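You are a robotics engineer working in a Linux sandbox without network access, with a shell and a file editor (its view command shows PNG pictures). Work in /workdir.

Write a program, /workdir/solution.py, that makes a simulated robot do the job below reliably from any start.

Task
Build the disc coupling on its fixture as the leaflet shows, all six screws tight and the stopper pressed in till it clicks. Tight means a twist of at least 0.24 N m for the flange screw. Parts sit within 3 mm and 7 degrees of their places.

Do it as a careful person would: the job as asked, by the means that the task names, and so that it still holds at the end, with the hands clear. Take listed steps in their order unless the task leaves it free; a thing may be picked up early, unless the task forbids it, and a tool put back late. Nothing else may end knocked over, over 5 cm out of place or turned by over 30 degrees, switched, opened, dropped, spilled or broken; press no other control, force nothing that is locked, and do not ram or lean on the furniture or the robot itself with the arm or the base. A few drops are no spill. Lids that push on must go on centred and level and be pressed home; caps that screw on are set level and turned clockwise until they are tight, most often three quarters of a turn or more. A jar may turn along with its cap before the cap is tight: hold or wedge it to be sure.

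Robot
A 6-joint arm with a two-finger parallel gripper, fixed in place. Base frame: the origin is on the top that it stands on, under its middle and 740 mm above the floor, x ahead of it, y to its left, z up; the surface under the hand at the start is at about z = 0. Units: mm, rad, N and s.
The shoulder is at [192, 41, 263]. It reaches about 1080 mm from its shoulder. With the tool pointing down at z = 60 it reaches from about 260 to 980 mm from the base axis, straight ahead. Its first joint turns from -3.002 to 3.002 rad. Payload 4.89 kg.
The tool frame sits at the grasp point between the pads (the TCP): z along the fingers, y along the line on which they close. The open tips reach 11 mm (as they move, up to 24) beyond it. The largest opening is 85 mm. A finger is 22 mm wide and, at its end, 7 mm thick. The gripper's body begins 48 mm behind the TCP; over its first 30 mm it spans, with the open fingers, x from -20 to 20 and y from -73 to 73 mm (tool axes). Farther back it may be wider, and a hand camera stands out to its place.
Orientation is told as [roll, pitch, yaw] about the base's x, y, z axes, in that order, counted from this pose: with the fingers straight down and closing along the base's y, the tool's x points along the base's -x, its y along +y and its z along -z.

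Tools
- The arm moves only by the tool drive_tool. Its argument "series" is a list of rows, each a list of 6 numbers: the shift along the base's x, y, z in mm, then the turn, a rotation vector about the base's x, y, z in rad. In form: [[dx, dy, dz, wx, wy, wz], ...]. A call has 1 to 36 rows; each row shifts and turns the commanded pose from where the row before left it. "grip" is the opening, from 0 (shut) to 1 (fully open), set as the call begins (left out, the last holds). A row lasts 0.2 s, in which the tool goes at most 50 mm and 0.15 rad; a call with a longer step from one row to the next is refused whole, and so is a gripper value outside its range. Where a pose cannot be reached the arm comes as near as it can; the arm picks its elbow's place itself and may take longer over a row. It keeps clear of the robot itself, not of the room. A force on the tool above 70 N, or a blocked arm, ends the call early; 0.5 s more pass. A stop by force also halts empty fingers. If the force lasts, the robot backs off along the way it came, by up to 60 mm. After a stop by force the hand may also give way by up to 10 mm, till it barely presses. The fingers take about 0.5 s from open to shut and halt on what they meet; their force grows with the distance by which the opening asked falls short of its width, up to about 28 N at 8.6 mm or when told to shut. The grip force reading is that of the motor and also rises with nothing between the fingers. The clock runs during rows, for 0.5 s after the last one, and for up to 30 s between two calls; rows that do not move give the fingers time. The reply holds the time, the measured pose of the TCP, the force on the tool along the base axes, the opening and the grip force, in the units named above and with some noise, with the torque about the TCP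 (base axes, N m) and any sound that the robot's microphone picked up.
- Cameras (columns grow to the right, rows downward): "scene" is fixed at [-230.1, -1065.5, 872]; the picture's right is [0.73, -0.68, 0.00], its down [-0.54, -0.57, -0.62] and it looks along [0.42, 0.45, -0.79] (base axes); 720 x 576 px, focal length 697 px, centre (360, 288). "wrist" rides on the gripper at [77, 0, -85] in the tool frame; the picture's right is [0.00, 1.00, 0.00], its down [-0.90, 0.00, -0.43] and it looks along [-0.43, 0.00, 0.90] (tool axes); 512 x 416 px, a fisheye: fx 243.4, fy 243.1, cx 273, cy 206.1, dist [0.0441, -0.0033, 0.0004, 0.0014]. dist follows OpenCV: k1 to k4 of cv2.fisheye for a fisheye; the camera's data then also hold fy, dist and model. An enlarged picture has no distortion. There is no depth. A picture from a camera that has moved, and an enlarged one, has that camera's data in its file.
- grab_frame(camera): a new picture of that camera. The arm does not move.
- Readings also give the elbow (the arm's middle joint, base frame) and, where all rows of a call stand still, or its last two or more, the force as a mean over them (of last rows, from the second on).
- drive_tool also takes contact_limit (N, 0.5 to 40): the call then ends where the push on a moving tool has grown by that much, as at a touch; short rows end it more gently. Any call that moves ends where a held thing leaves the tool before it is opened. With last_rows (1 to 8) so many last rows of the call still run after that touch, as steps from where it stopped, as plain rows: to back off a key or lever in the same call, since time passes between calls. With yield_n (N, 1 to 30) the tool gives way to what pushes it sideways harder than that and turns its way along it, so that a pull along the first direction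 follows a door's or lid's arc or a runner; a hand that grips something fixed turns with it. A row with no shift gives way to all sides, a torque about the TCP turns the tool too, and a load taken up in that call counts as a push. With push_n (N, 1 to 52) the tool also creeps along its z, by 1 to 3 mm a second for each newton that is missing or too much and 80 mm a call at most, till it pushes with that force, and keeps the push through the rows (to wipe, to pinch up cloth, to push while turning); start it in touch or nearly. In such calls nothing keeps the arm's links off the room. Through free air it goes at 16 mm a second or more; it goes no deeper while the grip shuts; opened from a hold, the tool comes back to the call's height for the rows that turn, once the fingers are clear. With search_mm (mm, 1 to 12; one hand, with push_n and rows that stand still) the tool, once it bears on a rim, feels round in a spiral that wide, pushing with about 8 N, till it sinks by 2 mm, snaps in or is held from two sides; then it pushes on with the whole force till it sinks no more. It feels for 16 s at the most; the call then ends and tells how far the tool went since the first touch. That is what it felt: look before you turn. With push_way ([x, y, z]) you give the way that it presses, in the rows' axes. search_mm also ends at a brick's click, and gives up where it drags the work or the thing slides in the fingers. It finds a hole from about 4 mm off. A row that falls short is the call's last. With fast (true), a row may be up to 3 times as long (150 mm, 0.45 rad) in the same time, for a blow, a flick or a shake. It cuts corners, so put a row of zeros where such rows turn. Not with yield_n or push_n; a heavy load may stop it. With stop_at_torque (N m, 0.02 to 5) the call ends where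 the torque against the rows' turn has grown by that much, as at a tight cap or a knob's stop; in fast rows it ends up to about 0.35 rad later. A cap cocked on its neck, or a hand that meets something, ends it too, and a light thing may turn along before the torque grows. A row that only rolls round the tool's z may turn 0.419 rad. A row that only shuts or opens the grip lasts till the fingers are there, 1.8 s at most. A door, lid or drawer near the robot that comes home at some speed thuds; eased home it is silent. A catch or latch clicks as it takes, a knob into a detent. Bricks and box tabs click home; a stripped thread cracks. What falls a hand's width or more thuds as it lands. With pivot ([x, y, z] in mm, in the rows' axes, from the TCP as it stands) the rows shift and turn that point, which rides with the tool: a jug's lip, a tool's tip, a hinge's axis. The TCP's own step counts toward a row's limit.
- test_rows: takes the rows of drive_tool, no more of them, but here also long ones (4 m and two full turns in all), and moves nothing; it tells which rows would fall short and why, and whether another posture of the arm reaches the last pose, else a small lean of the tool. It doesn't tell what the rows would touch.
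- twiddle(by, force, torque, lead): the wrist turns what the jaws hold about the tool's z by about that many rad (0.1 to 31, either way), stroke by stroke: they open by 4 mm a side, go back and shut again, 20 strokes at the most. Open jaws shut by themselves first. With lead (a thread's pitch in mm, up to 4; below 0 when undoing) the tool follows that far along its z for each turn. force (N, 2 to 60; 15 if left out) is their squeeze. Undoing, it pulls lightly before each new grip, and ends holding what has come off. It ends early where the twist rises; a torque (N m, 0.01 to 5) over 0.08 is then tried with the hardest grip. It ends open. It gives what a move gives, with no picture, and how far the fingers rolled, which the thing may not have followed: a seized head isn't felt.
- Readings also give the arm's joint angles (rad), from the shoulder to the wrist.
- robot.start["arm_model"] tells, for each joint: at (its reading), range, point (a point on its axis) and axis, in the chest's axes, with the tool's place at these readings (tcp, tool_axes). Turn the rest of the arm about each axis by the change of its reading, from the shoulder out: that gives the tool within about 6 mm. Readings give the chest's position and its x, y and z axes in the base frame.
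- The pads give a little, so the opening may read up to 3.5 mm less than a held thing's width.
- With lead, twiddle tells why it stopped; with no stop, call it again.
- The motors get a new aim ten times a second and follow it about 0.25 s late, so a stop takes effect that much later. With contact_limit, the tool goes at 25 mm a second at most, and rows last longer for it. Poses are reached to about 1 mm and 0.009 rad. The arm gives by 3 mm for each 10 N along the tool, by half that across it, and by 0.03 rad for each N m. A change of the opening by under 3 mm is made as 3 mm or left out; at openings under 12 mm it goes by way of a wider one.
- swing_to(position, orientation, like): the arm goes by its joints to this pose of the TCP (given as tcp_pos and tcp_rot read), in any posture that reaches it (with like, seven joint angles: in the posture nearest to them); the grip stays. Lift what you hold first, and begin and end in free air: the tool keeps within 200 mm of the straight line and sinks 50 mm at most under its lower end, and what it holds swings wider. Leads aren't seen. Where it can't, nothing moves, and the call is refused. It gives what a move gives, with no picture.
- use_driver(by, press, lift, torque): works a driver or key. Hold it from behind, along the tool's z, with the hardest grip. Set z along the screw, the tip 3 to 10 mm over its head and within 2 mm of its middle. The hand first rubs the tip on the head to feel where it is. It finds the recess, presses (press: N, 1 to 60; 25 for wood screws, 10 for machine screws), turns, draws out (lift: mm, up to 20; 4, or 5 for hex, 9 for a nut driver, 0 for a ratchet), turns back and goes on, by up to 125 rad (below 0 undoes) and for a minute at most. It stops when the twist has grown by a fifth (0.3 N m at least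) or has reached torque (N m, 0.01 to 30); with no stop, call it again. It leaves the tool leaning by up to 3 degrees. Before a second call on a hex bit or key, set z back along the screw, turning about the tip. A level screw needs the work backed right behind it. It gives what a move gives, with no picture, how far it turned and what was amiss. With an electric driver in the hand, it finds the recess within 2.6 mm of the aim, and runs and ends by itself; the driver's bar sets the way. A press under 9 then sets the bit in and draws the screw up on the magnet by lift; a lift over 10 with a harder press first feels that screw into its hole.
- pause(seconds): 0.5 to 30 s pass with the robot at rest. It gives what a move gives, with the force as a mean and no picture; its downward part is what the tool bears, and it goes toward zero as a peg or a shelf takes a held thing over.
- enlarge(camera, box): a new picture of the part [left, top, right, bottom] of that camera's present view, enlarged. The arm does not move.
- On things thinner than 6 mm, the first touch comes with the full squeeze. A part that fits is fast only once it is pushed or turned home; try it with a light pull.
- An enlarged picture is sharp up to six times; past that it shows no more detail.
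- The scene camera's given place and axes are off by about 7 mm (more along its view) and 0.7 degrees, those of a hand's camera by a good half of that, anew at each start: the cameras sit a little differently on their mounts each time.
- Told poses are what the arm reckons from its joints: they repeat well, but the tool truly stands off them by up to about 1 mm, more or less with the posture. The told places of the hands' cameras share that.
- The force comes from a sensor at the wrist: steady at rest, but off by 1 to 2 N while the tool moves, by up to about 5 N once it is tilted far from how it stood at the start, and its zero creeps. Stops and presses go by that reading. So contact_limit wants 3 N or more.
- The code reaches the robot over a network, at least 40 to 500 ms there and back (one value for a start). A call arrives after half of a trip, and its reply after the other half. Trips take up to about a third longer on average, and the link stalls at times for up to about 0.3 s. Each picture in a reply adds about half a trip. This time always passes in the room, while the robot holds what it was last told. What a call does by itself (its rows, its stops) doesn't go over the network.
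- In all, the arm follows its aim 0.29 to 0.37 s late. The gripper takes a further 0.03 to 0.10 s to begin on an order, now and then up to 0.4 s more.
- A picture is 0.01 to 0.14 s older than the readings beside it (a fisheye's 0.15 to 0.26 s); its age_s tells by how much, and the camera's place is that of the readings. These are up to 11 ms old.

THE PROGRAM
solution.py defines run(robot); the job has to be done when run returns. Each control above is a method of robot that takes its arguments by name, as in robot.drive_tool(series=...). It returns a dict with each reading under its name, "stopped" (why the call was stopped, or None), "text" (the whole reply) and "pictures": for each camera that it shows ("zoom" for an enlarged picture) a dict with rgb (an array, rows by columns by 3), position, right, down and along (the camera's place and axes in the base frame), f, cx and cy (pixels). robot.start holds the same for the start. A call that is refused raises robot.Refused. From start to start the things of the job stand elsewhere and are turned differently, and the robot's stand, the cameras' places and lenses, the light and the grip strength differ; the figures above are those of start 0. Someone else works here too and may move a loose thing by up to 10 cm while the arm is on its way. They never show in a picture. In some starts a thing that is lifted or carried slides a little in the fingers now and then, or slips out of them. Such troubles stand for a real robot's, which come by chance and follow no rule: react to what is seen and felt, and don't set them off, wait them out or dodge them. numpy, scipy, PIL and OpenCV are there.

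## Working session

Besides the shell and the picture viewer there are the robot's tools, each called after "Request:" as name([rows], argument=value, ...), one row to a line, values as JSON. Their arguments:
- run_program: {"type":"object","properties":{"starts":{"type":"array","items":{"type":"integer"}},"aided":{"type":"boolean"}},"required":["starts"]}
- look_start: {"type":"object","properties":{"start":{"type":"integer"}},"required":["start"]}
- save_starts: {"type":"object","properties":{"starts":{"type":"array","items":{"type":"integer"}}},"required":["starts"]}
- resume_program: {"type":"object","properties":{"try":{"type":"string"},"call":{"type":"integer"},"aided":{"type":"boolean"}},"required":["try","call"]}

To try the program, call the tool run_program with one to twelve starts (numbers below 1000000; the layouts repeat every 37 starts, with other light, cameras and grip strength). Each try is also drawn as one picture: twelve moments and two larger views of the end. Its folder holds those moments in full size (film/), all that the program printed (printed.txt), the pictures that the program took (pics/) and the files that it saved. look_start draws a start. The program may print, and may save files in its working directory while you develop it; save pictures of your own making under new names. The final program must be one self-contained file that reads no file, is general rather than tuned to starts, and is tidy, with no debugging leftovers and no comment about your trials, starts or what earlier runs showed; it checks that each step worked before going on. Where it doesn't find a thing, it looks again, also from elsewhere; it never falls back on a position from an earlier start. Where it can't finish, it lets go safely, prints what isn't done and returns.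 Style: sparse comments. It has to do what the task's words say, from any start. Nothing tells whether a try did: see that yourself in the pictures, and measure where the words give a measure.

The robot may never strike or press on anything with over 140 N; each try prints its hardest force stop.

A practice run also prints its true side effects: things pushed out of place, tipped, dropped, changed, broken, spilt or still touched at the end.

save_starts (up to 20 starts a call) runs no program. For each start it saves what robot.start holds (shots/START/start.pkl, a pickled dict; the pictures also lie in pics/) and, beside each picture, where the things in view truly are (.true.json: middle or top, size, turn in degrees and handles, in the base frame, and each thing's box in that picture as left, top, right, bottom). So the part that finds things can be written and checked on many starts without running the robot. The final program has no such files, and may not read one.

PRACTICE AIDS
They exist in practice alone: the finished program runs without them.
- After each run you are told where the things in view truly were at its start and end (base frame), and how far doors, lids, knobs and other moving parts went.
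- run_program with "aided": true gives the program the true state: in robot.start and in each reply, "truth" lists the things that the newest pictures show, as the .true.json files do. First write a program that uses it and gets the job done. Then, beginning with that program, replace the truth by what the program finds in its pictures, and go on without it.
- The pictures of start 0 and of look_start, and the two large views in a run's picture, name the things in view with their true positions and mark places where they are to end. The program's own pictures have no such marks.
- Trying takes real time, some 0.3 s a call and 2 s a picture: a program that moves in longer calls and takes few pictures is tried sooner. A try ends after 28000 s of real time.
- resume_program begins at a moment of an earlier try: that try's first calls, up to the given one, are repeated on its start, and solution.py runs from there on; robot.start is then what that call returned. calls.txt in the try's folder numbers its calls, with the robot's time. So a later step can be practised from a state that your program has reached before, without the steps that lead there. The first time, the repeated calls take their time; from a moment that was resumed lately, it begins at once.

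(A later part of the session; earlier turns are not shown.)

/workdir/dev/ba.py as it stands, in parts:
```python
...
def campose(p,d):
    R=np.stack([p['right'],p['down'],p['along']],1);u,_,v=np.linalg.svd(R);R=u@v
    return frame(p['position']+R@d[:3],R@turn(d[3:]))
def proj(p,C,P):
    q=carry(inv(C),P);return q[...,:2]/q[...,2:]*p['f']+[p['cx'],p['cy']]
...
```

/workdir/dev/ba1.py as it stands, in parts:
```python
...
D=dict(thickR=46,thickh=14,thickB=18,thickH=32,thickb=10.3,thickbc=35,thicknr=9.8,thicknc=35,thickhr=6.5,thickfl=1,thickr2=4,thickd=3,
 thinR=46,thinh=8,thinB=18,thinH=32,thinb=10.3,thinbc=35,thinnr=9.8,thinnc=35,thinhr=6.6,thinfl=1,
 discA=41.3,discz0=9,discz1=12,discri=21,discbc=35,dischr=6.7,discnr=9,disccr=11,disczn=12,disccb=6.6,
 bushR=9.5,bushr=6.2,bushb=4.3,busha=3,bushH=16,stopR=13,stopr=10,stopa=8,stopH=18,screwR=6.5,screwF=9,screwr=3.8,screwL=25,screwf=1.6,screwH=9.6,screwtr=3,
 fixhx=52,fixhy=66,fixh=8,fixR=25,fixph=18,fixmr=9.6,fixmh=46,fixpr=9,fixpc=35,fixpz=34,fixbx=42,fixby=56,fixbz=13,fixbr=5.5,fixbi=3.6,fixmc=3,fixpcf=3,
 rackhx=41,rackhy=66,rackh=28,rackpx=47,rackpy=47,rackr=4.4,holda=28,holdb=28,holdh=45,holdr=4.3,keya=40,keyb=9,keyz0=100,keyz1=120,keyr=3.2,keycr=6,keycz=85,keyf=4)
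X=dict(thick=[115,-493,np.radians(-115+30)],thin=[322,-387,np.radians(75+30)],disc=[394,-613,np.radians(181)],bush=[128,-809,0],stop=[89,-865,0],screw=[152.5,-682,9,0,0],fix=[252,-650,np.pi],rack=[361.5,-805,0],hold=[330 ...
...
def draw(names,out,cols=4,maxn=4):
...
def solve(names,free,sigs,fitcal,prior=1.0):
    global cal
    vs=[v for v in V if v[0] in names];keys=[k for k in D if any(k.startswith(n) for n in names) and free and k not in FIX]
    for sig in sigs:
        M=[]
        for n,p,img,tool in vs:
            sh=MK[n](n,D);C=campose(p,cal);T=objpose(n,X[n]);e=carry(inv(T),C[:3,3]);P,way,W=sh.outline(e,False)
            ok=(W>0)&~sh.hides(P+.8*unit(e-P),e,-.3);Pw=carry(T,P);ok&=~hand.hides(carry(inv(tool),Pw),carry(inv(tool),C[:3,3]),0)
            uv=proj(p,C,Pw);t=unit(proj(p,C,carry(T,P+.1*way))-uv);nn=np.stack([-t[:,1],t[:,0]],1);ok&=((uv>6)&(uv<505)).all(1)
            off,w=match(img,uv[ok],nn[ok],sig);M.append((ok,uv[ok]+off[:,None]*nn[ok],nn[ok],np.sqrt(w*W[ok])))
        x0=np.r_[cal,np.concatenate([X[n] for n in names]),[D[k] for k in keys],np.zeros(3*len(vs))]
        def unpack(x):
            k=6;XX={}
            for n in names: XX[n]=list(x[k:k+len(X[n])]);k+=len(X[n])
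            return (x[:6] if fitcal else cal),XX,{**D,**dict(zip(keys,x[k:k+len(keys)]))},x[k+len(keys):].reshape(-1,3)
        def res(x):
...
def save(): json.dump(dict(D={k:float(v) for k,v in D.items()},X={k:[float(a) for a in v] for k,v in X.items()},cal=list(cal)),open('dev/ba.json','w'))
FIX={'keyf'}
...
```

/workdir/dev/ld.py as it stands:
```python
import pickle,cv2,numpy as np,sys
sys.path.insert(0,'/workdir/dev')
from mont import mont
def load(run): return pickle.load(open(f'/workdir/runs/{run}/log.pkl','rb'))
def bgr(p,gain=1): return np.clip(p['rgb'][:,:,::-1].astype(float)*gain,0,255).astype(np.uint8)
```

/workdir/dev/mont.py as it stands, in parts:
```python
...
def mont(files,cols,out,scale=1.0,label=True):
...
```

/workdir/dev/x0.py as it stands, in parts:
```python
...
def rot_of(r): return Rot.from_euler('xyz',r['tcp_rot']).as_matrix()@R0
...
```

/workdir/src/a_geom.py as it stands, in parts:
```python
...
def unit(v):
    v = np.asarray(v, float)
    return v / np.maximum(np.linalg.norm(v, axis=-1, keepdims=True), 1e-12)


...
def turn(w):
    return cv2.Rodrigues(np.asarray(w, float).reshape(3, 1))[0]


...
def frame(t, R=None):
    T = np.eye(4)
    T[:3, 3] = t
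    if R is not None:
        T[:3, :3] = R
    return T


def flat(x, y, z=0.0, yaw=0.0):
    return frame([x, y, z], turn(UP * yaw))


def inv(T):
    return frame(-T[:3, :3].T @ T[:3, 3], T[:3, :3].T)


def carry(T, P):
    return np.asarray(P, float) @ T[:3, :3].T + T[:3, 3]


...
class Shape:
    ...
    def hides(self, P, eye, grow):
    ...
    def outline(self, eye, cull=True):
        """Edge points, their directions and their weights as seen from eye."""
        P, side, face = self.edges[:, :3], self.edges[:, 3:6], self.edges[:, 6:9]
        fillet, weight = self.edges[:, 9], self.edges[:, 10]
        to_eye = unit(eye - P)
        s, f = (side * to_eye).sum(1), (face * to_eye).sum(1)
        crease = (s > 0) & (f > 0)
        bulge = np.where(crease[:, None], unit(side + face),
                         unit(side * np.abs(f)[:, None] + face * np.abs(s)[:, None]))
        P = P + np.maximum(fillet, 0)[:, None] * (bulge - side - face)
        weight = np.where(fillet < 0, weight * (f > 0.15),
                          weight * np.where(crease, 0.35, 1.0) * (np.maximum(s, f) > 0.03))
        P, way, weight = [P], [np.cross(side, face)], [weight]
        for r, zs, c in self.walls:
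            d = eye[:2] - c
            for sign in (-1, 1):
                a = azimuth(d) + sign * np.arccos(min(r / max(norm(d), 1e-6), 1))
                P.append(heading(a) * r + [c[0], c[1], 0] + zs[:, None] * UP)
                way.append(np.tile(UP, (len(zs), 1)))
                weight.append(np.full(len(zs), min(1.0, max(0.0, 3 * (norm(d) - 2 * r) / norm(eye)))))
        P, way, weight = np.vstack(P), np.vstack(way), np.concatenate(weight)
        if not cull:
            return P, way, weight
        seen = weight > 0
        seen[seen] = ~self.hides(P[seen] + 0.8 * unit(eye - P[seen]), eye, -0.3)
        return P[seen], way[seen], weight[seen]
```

```bash
cd /workdir; python3 - <<'E'
import re
s=open('src/a_geom.py').read()
s=s.replace("""        P = P + np.maximum(fillet, 0)[:, None] * (bulge - side - face)
""","""        inset = np.maximum(fillet, 0)[:, None] * (bulge - side - face)
""")
s=s.replace("""        if not cull:
            return P, way, weight
        seen = weight > 0
        seen[seen] = ~self.hides(P[seen] + 0.8 * unit(eye - P[seen]), eye, -0.3)
        return P[seen], way[seen], weight[seen]""","""        seen = weight > 0
        seen[seen] = ~self.hides(P[seen] + 0.8 * unit(eye - P[seen]), eye, -0.3)
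        P[:len(inset)] += inset
        if not cull:
            return P, way, weight * seen
        return P[seen], way[seen], weight[seen]""")
open('src/a_geom.py','w').write(s)
s=open('dev/ba1.py').read()
s=s.replace("ok=(W>0)&~sh.hides(P+.8*unit(e-P),e,-.3);","ok=(W>0);")
open('dev/ba1.py','w').write(s)
E
cat > dev/ba3.py <<'E'
import ba1
from ba1 import *
X['key']=[339.6,-940,1.57,0,0];D.update(keyz0=92,keyz1=110,keycz=78,keyb=9,keya=40,keyr=3.2)
solve(['key'],True,[25,20,15,12,10,8,8,6,5,4,3,3,2],False,prior=2)
save()
draw(['key'],'v/k.png',4,4)
ims=[]
for t,r,p in L:
    if t=='finger':
        tool=frame(r['tcp_pos'],rot_of(r));C=campose(p,ba1.cal)
        Cn=campose(p,np.zeros(6));mount=frame([76.9,-.18,-84.8],turn([-0.34895,-0.34957,1.54337]));tool=Cn@inv(mount)
        w=r['width'];sy=np.sign(256-p['cx']) if w>30 else 0
        g=np.arange(480)/8;Y,Z=np.meshgrid(g-30+sy*round(w/20)*10,30-g)
        uv=proj(p,C,carry(tool,np.stack([Y*0+11,Y,Z],-1))).astype(np.float32)
        im=cv2.remap(bgr(p,1.5),uv[...,0],uv[...,1],cv2.INTER_LINEAR)
        for k in range(0,480,80): im[k,::3]=(0,0,255);im[::3,k]=(0,0,255)
        cv2.putText(im,f'w={w} y0={sy*round(w/20)*10}',(5,470),0,.6,(0,255,255));ims.append(im)
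mont([ims[i] for i in(1,4,6,7)],4,'v/f.png',0.96)
mont([cv2.imread('v/k.png'),cv2.imread('v/f.png')],1,'v/a.png')
E
rm -f v/a.png; python3 dev/ba3.py
```

```text
['key'] rms 0.68 cal [-1.0805 -0.1731  5.0831  0.0046 -0.     -0.0053] E [0.0213 0.0091 0.0083]
{'keya': 28.86, 'keyb': 8.56, 'keyz0': 103.69, 'keyz1': 105.04, 'keyr': 3.47, 'keycr': 6.0, 'keycz': 78.0} {'key': array([ 344.319, -960.675,    1.555,   -0.26 ,   -0.04 ])}
```

View /workdir/v/a.png

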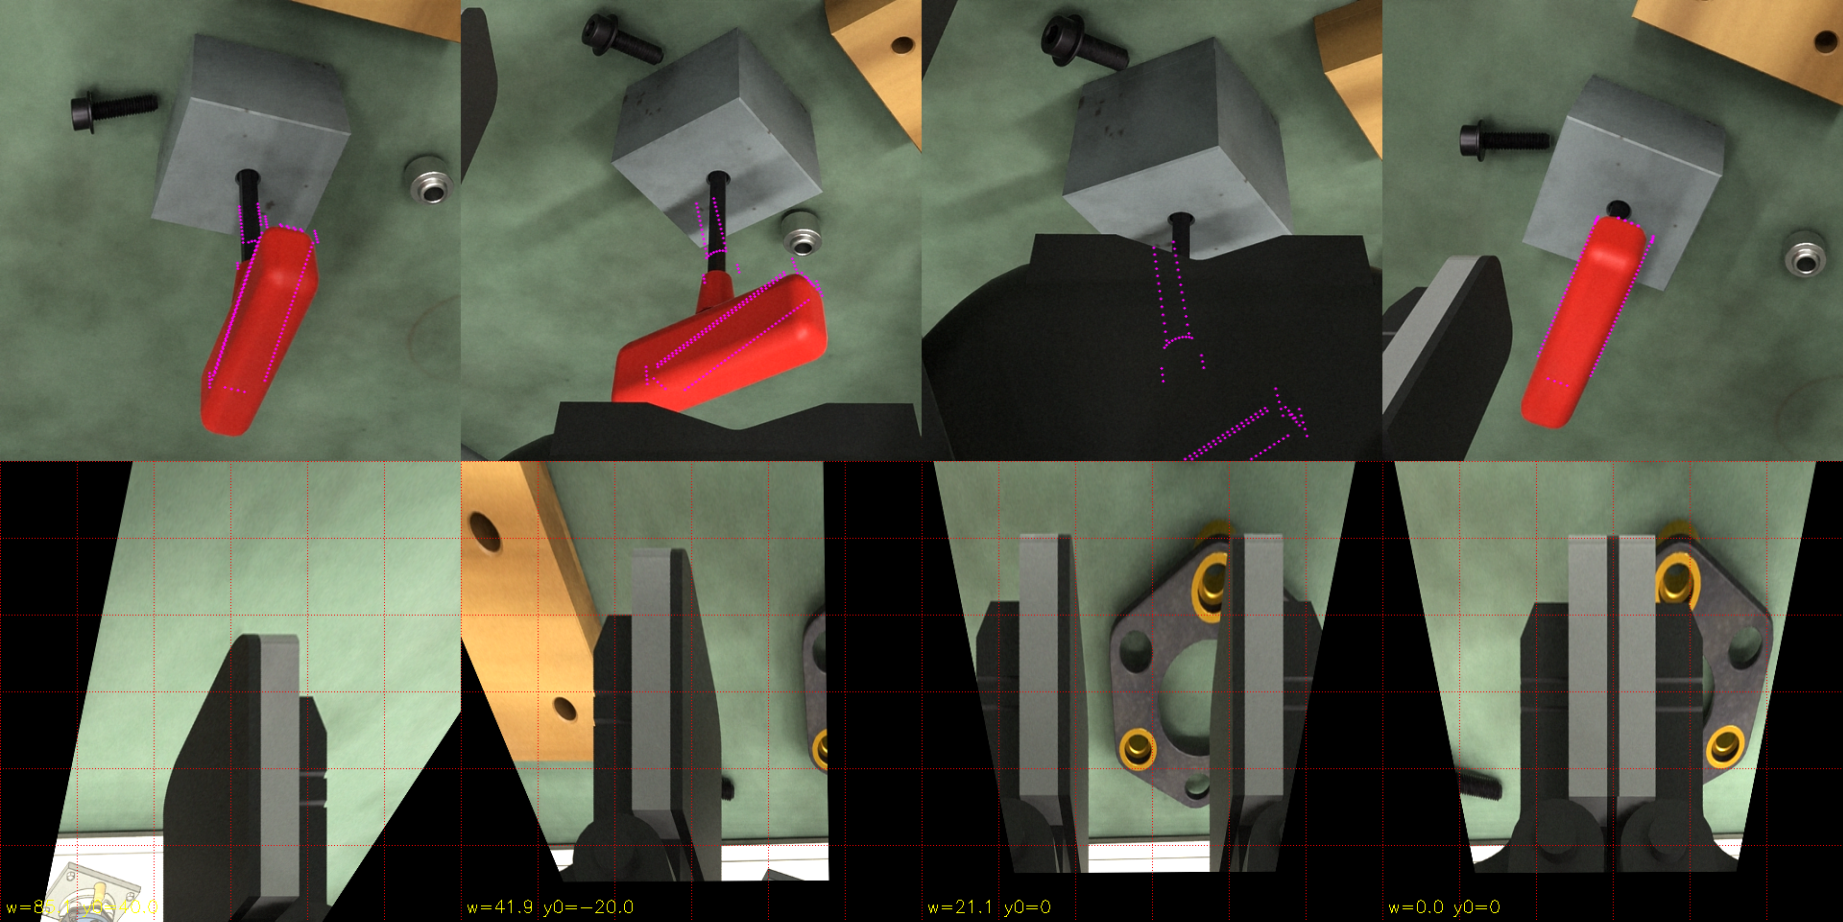

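```bash
cd /workdir; cat > dev/ba3.py <<'E'
import ba1
from ba1 import *
from scipy.optimize import minimize
X['key']=[339.6,-940,1.57,0,0]
vs=[v for v in V if v[0]=='key']
for n,p,img,tool in vs[1:2]:
    C=campose(p,ba1.cal);print(np.c_[np.arange(70,130,5),proj(p,C,np.array([[339.6,-940,z] for z in range(70,130,5)]))].round())
def cost(x):
    c=0
    for n,p,img,tool in [vs[0],vs[2],vs[4]]:
        C=campose(p,ba1.cal);red=(img[...,0]>2.2*img[...,1])&(img[...,0]>40)
        P=np.array([[i*x[0],j*x[1],z] for i in(-1,1) for j in(-1,1) for z in x[2:4]]);uv=proj(p,C,carry(flat(339.6,-940,0,x[4]/30),P))
        m=np.zeros((512,512),np.uint8);cv2.fillConvexPoly(m,(cv2.convexHull((uv*16).astype(np.int32))),255,cv2.LINE_AA,4);c+=np.abs(m/255-red).sum()
    return c
s=minimize(cost,[40,8,100,118,47],method='Nelder-Mead');print(s.x,s.fun)
D.update(keya=s.x[0]+.5,keyb=s.x[1]+.5,keyz0=s.x[2]-.5,keyz1=s.x[3]+.5,keycz=s.x[2]-14,keyr=3.3,keycr=5.5);X['key'][2]=s.x[4]/30
FIX.clear()
solve(['key'],True,[8,6,5,4,3,3,2],False,prior=2)
save()
draw(['key'],'v/a.png',4,4)
mount=frame([76.9,-.18,-84.8],turn([-0.34895,-0.34957,1.54337]))
for t,r,p in L:
    if t=='finger':
        C=campose(p,ba1.cal);tool=campose(p,np.zeros(6))@inv(mount);w=r['width'];sy=np.sign(256-p['cx']) if w>30 else 0
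        y0=sy*round(w/20)*10;g=np.arange(1200)/20;Y,Z=np.meshgrid(g-30+y0,30-g)
        uv=proj(p,C,carry(tool,np.stack([Y*0+11,Y,Z],-1))).astype(np.float32)
        im=cv2.remap(p['rgb'].astype(np.float32).mean(2),uv[...,0],uv[...,1],cv2.INTER_LINEAR)
        tip={85:7.4,64:14,63:14,42:18.7,21:20.4,0:20.4}[round(w)]
        for s_ in ((sy,) if sy else(-1,1)):
            out=[]
            for zz in(tip-5,tip-18):
                row=im[int((30-zz-2)*20):int((30-zz+2)*20)].mean(0);gr=np.abs(np.gradient(ndimage.gaussian_filter1d(row,1.5)));yy=Y[0]
                for e in(1.5,6.5):
                    k=np.abs(yy-s_*(w/2+e))<1.1;out.append(s_*yy[k][gr[k].argmax()]-w/2)
            col=im[:,np.abs(Y[0]-s_*(w/2+3.5))<1].mean(1);gr=np.abs(np.gradient(ndimage.gaussian_filter1d(col,1.5)));zz=Z[:,0]
            for e in(tip,tip-34):
                k=np.abs(zz-e)<2.5;out.append(zz[k][gr[k].argmax()] if k.any() else np.nan)
            print(w,s_,np.round(out,2))
E
rm -f v/a.png; python3 dev/ba3.py
```

```text
[[ 70. 285. 273.]
 [ 75. 285. 288.]
 [ 80. 285. 303.]
 [ 85. 285. 320.]
 [ 90. 284. 337.]
 [ 95. 284. 354.]
 [100. 284. 373.]
 [105. 283. 392.]
 [110. 283. 413.]
 [115. 283. 434.]
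 [120. 283. 457.]
 [125. 282. 480.]]
[ 34.4577   6.9111  96.0406 111.7832  47.1179] 2328.886274509804
['key'] rms 0.22 cal [-1.0805 -0.1731  5.0831  0.0046 -0.     -0.0053] E [0.0082 0.0105 0.0088]
{'keya': 33.27, 'keyb': 8.01, 'keyz0': 94.37, 'keyz1': 114.52, 'keyr': 3.34, 'keycr': 5.5, 'keycz': 82.04, 'keyf': 5.19} {'key': array([ 339.621, -941.305,    1.568,   -0.036,   -0.001])}
85.1 -1.0 [  1.65   6.65   1.65   6.65   7.5  -26.65]
85.1 1.0 [  1.35   6.35   1.35   6.35   7.5  -26.6 ]
64.0 -1.0 [  1.8    6.8    1.75   6.8   14.5  -19.65]
64.0 1.0 [  1.45   6.45   1.45   6.45  14.3  -19.65]
41.9 -1.0 [  1.85   6.95   1.85   6.85  18.7  -15.35]
41.9 1.0 [  1.55   6.55   1.55   6.55  17.5  -15.4 ]
21.1 -1 [  1.8    6.85   1.8    6.8   20.6  -13.45]
21.1 1 [  1.45   6.45   1.45   6.45  20.55 -13.45]
0.0 -1 [  0.8    5.8    0.8    5.8   20.4  -13.65]
0.0 1 [  0.75   5.5    0.75   5.5   20.4  -13.65]
```

View /workdir/v/a.png

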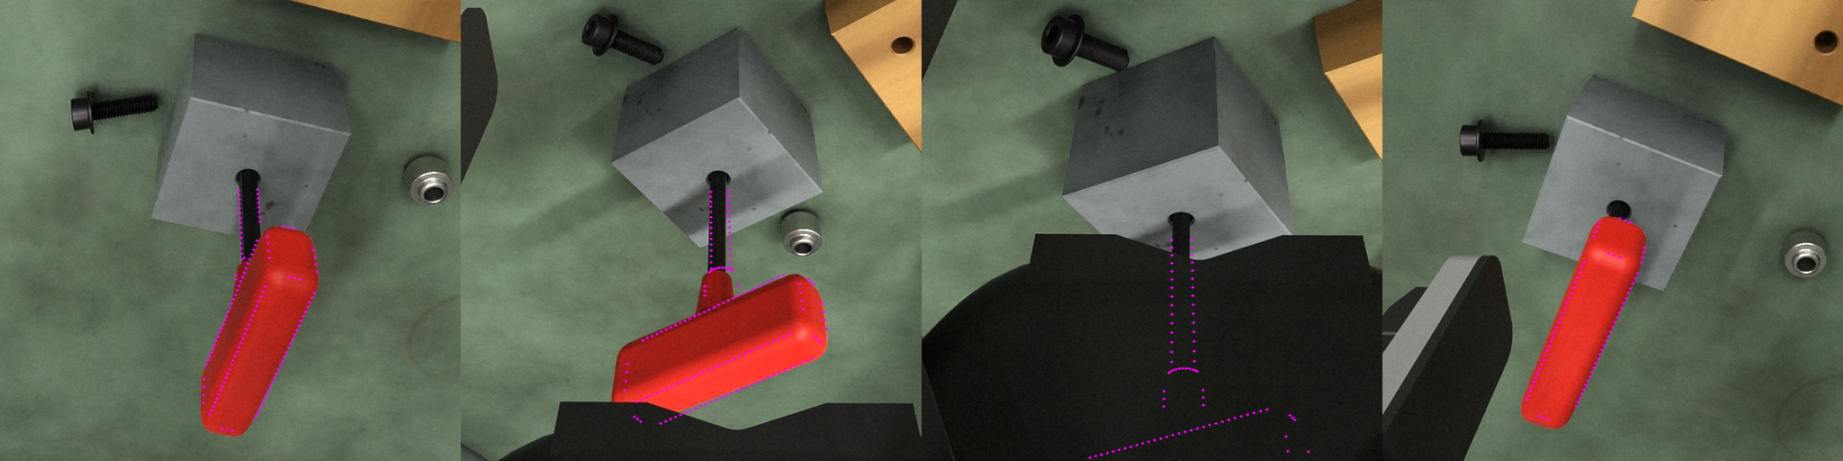

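```bash
cd /workdir
cat > dev/ba3.py <<'E'
import ba1
from ba1 import *
X['key']=[339.6,-940,1.57,0,0];D.update(keya=35,keyb=8,keyz0=94,keyz1=114,keycz=81,keyf=5,keycr=5.5)
solve(['key'],True,[4,3,3,2],False,prior=2)
draw(['key'],'v/a.png',4,4)
E
python3 dev/ba3.py
python3 - <<'E'
import sys;sys.path.insert(0,'dev');sys.path.insert(0,'src')
from ba import *
L=load('005_start0');cal=np.array([-1.0805,-0.1731,5.0831,0.0046,0,-0.0053])
sc=pickle.load(open('shots/0/start.pkl','rb'))['pictures']['scene']
# leaflet corners from the scene picture, assuming a board square to the table
Cs=campose(sc,np.zeros(6))
def ray(u): return Cs[:3,:3]@np.array([(u[0]-360)/sc['f'],(u[1]-288)/sc['f'],1])
for u in((415.5,190),(620.5,324),(365,125),(357,136)):
    r=ray(u);print(Cs[:3,3]+r*(3-Cs[2,3])/r[2])
r=ray((415.5,190));b=Cs[:3,3]+r*(3-Cs[2,3])/r[2];r=ray((489,26));print(Cs[:3,3]+r*(b[1]-Cs[1,3])/r[1])
for u in((25,213),(178,172),(40,250)):
    r=ray(u);print('base',Cs[:3,3]+r*(35-Cs[2,3])/r[2])
E
```

```text
['key'] rms 0.23 cal [-1.0805 -0.1731  5.0831  0.0046 -0.     -0.0053] E [0.0085 0.0072 0.0061]
{'keya': 35.78, 'keyb': 7.96, 'keyz0': 92.9, 'keyz1': 114.68, 'keyr': 3.36, 'keycr': 5.5, 'keycz': 81.0} {'key': array([ 340.359, -940.233,    1.57 ,    0.003,   -0.008])}
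[ 461.4785 -473.4953    3.    ]
[ 478.9259 -890.3467    3.    ]
[ 520.0087 -280.7953    3.    ]
[ 486.2904 -294.1282    3.    ]
[ 604.5185 -473.4953  263.6981]
base [-78.5072 -87.491   35.    ]
base [ 164.3312 -178.1986   35.    ]
base [ -99.4412 -180.3439   35.    ]
```

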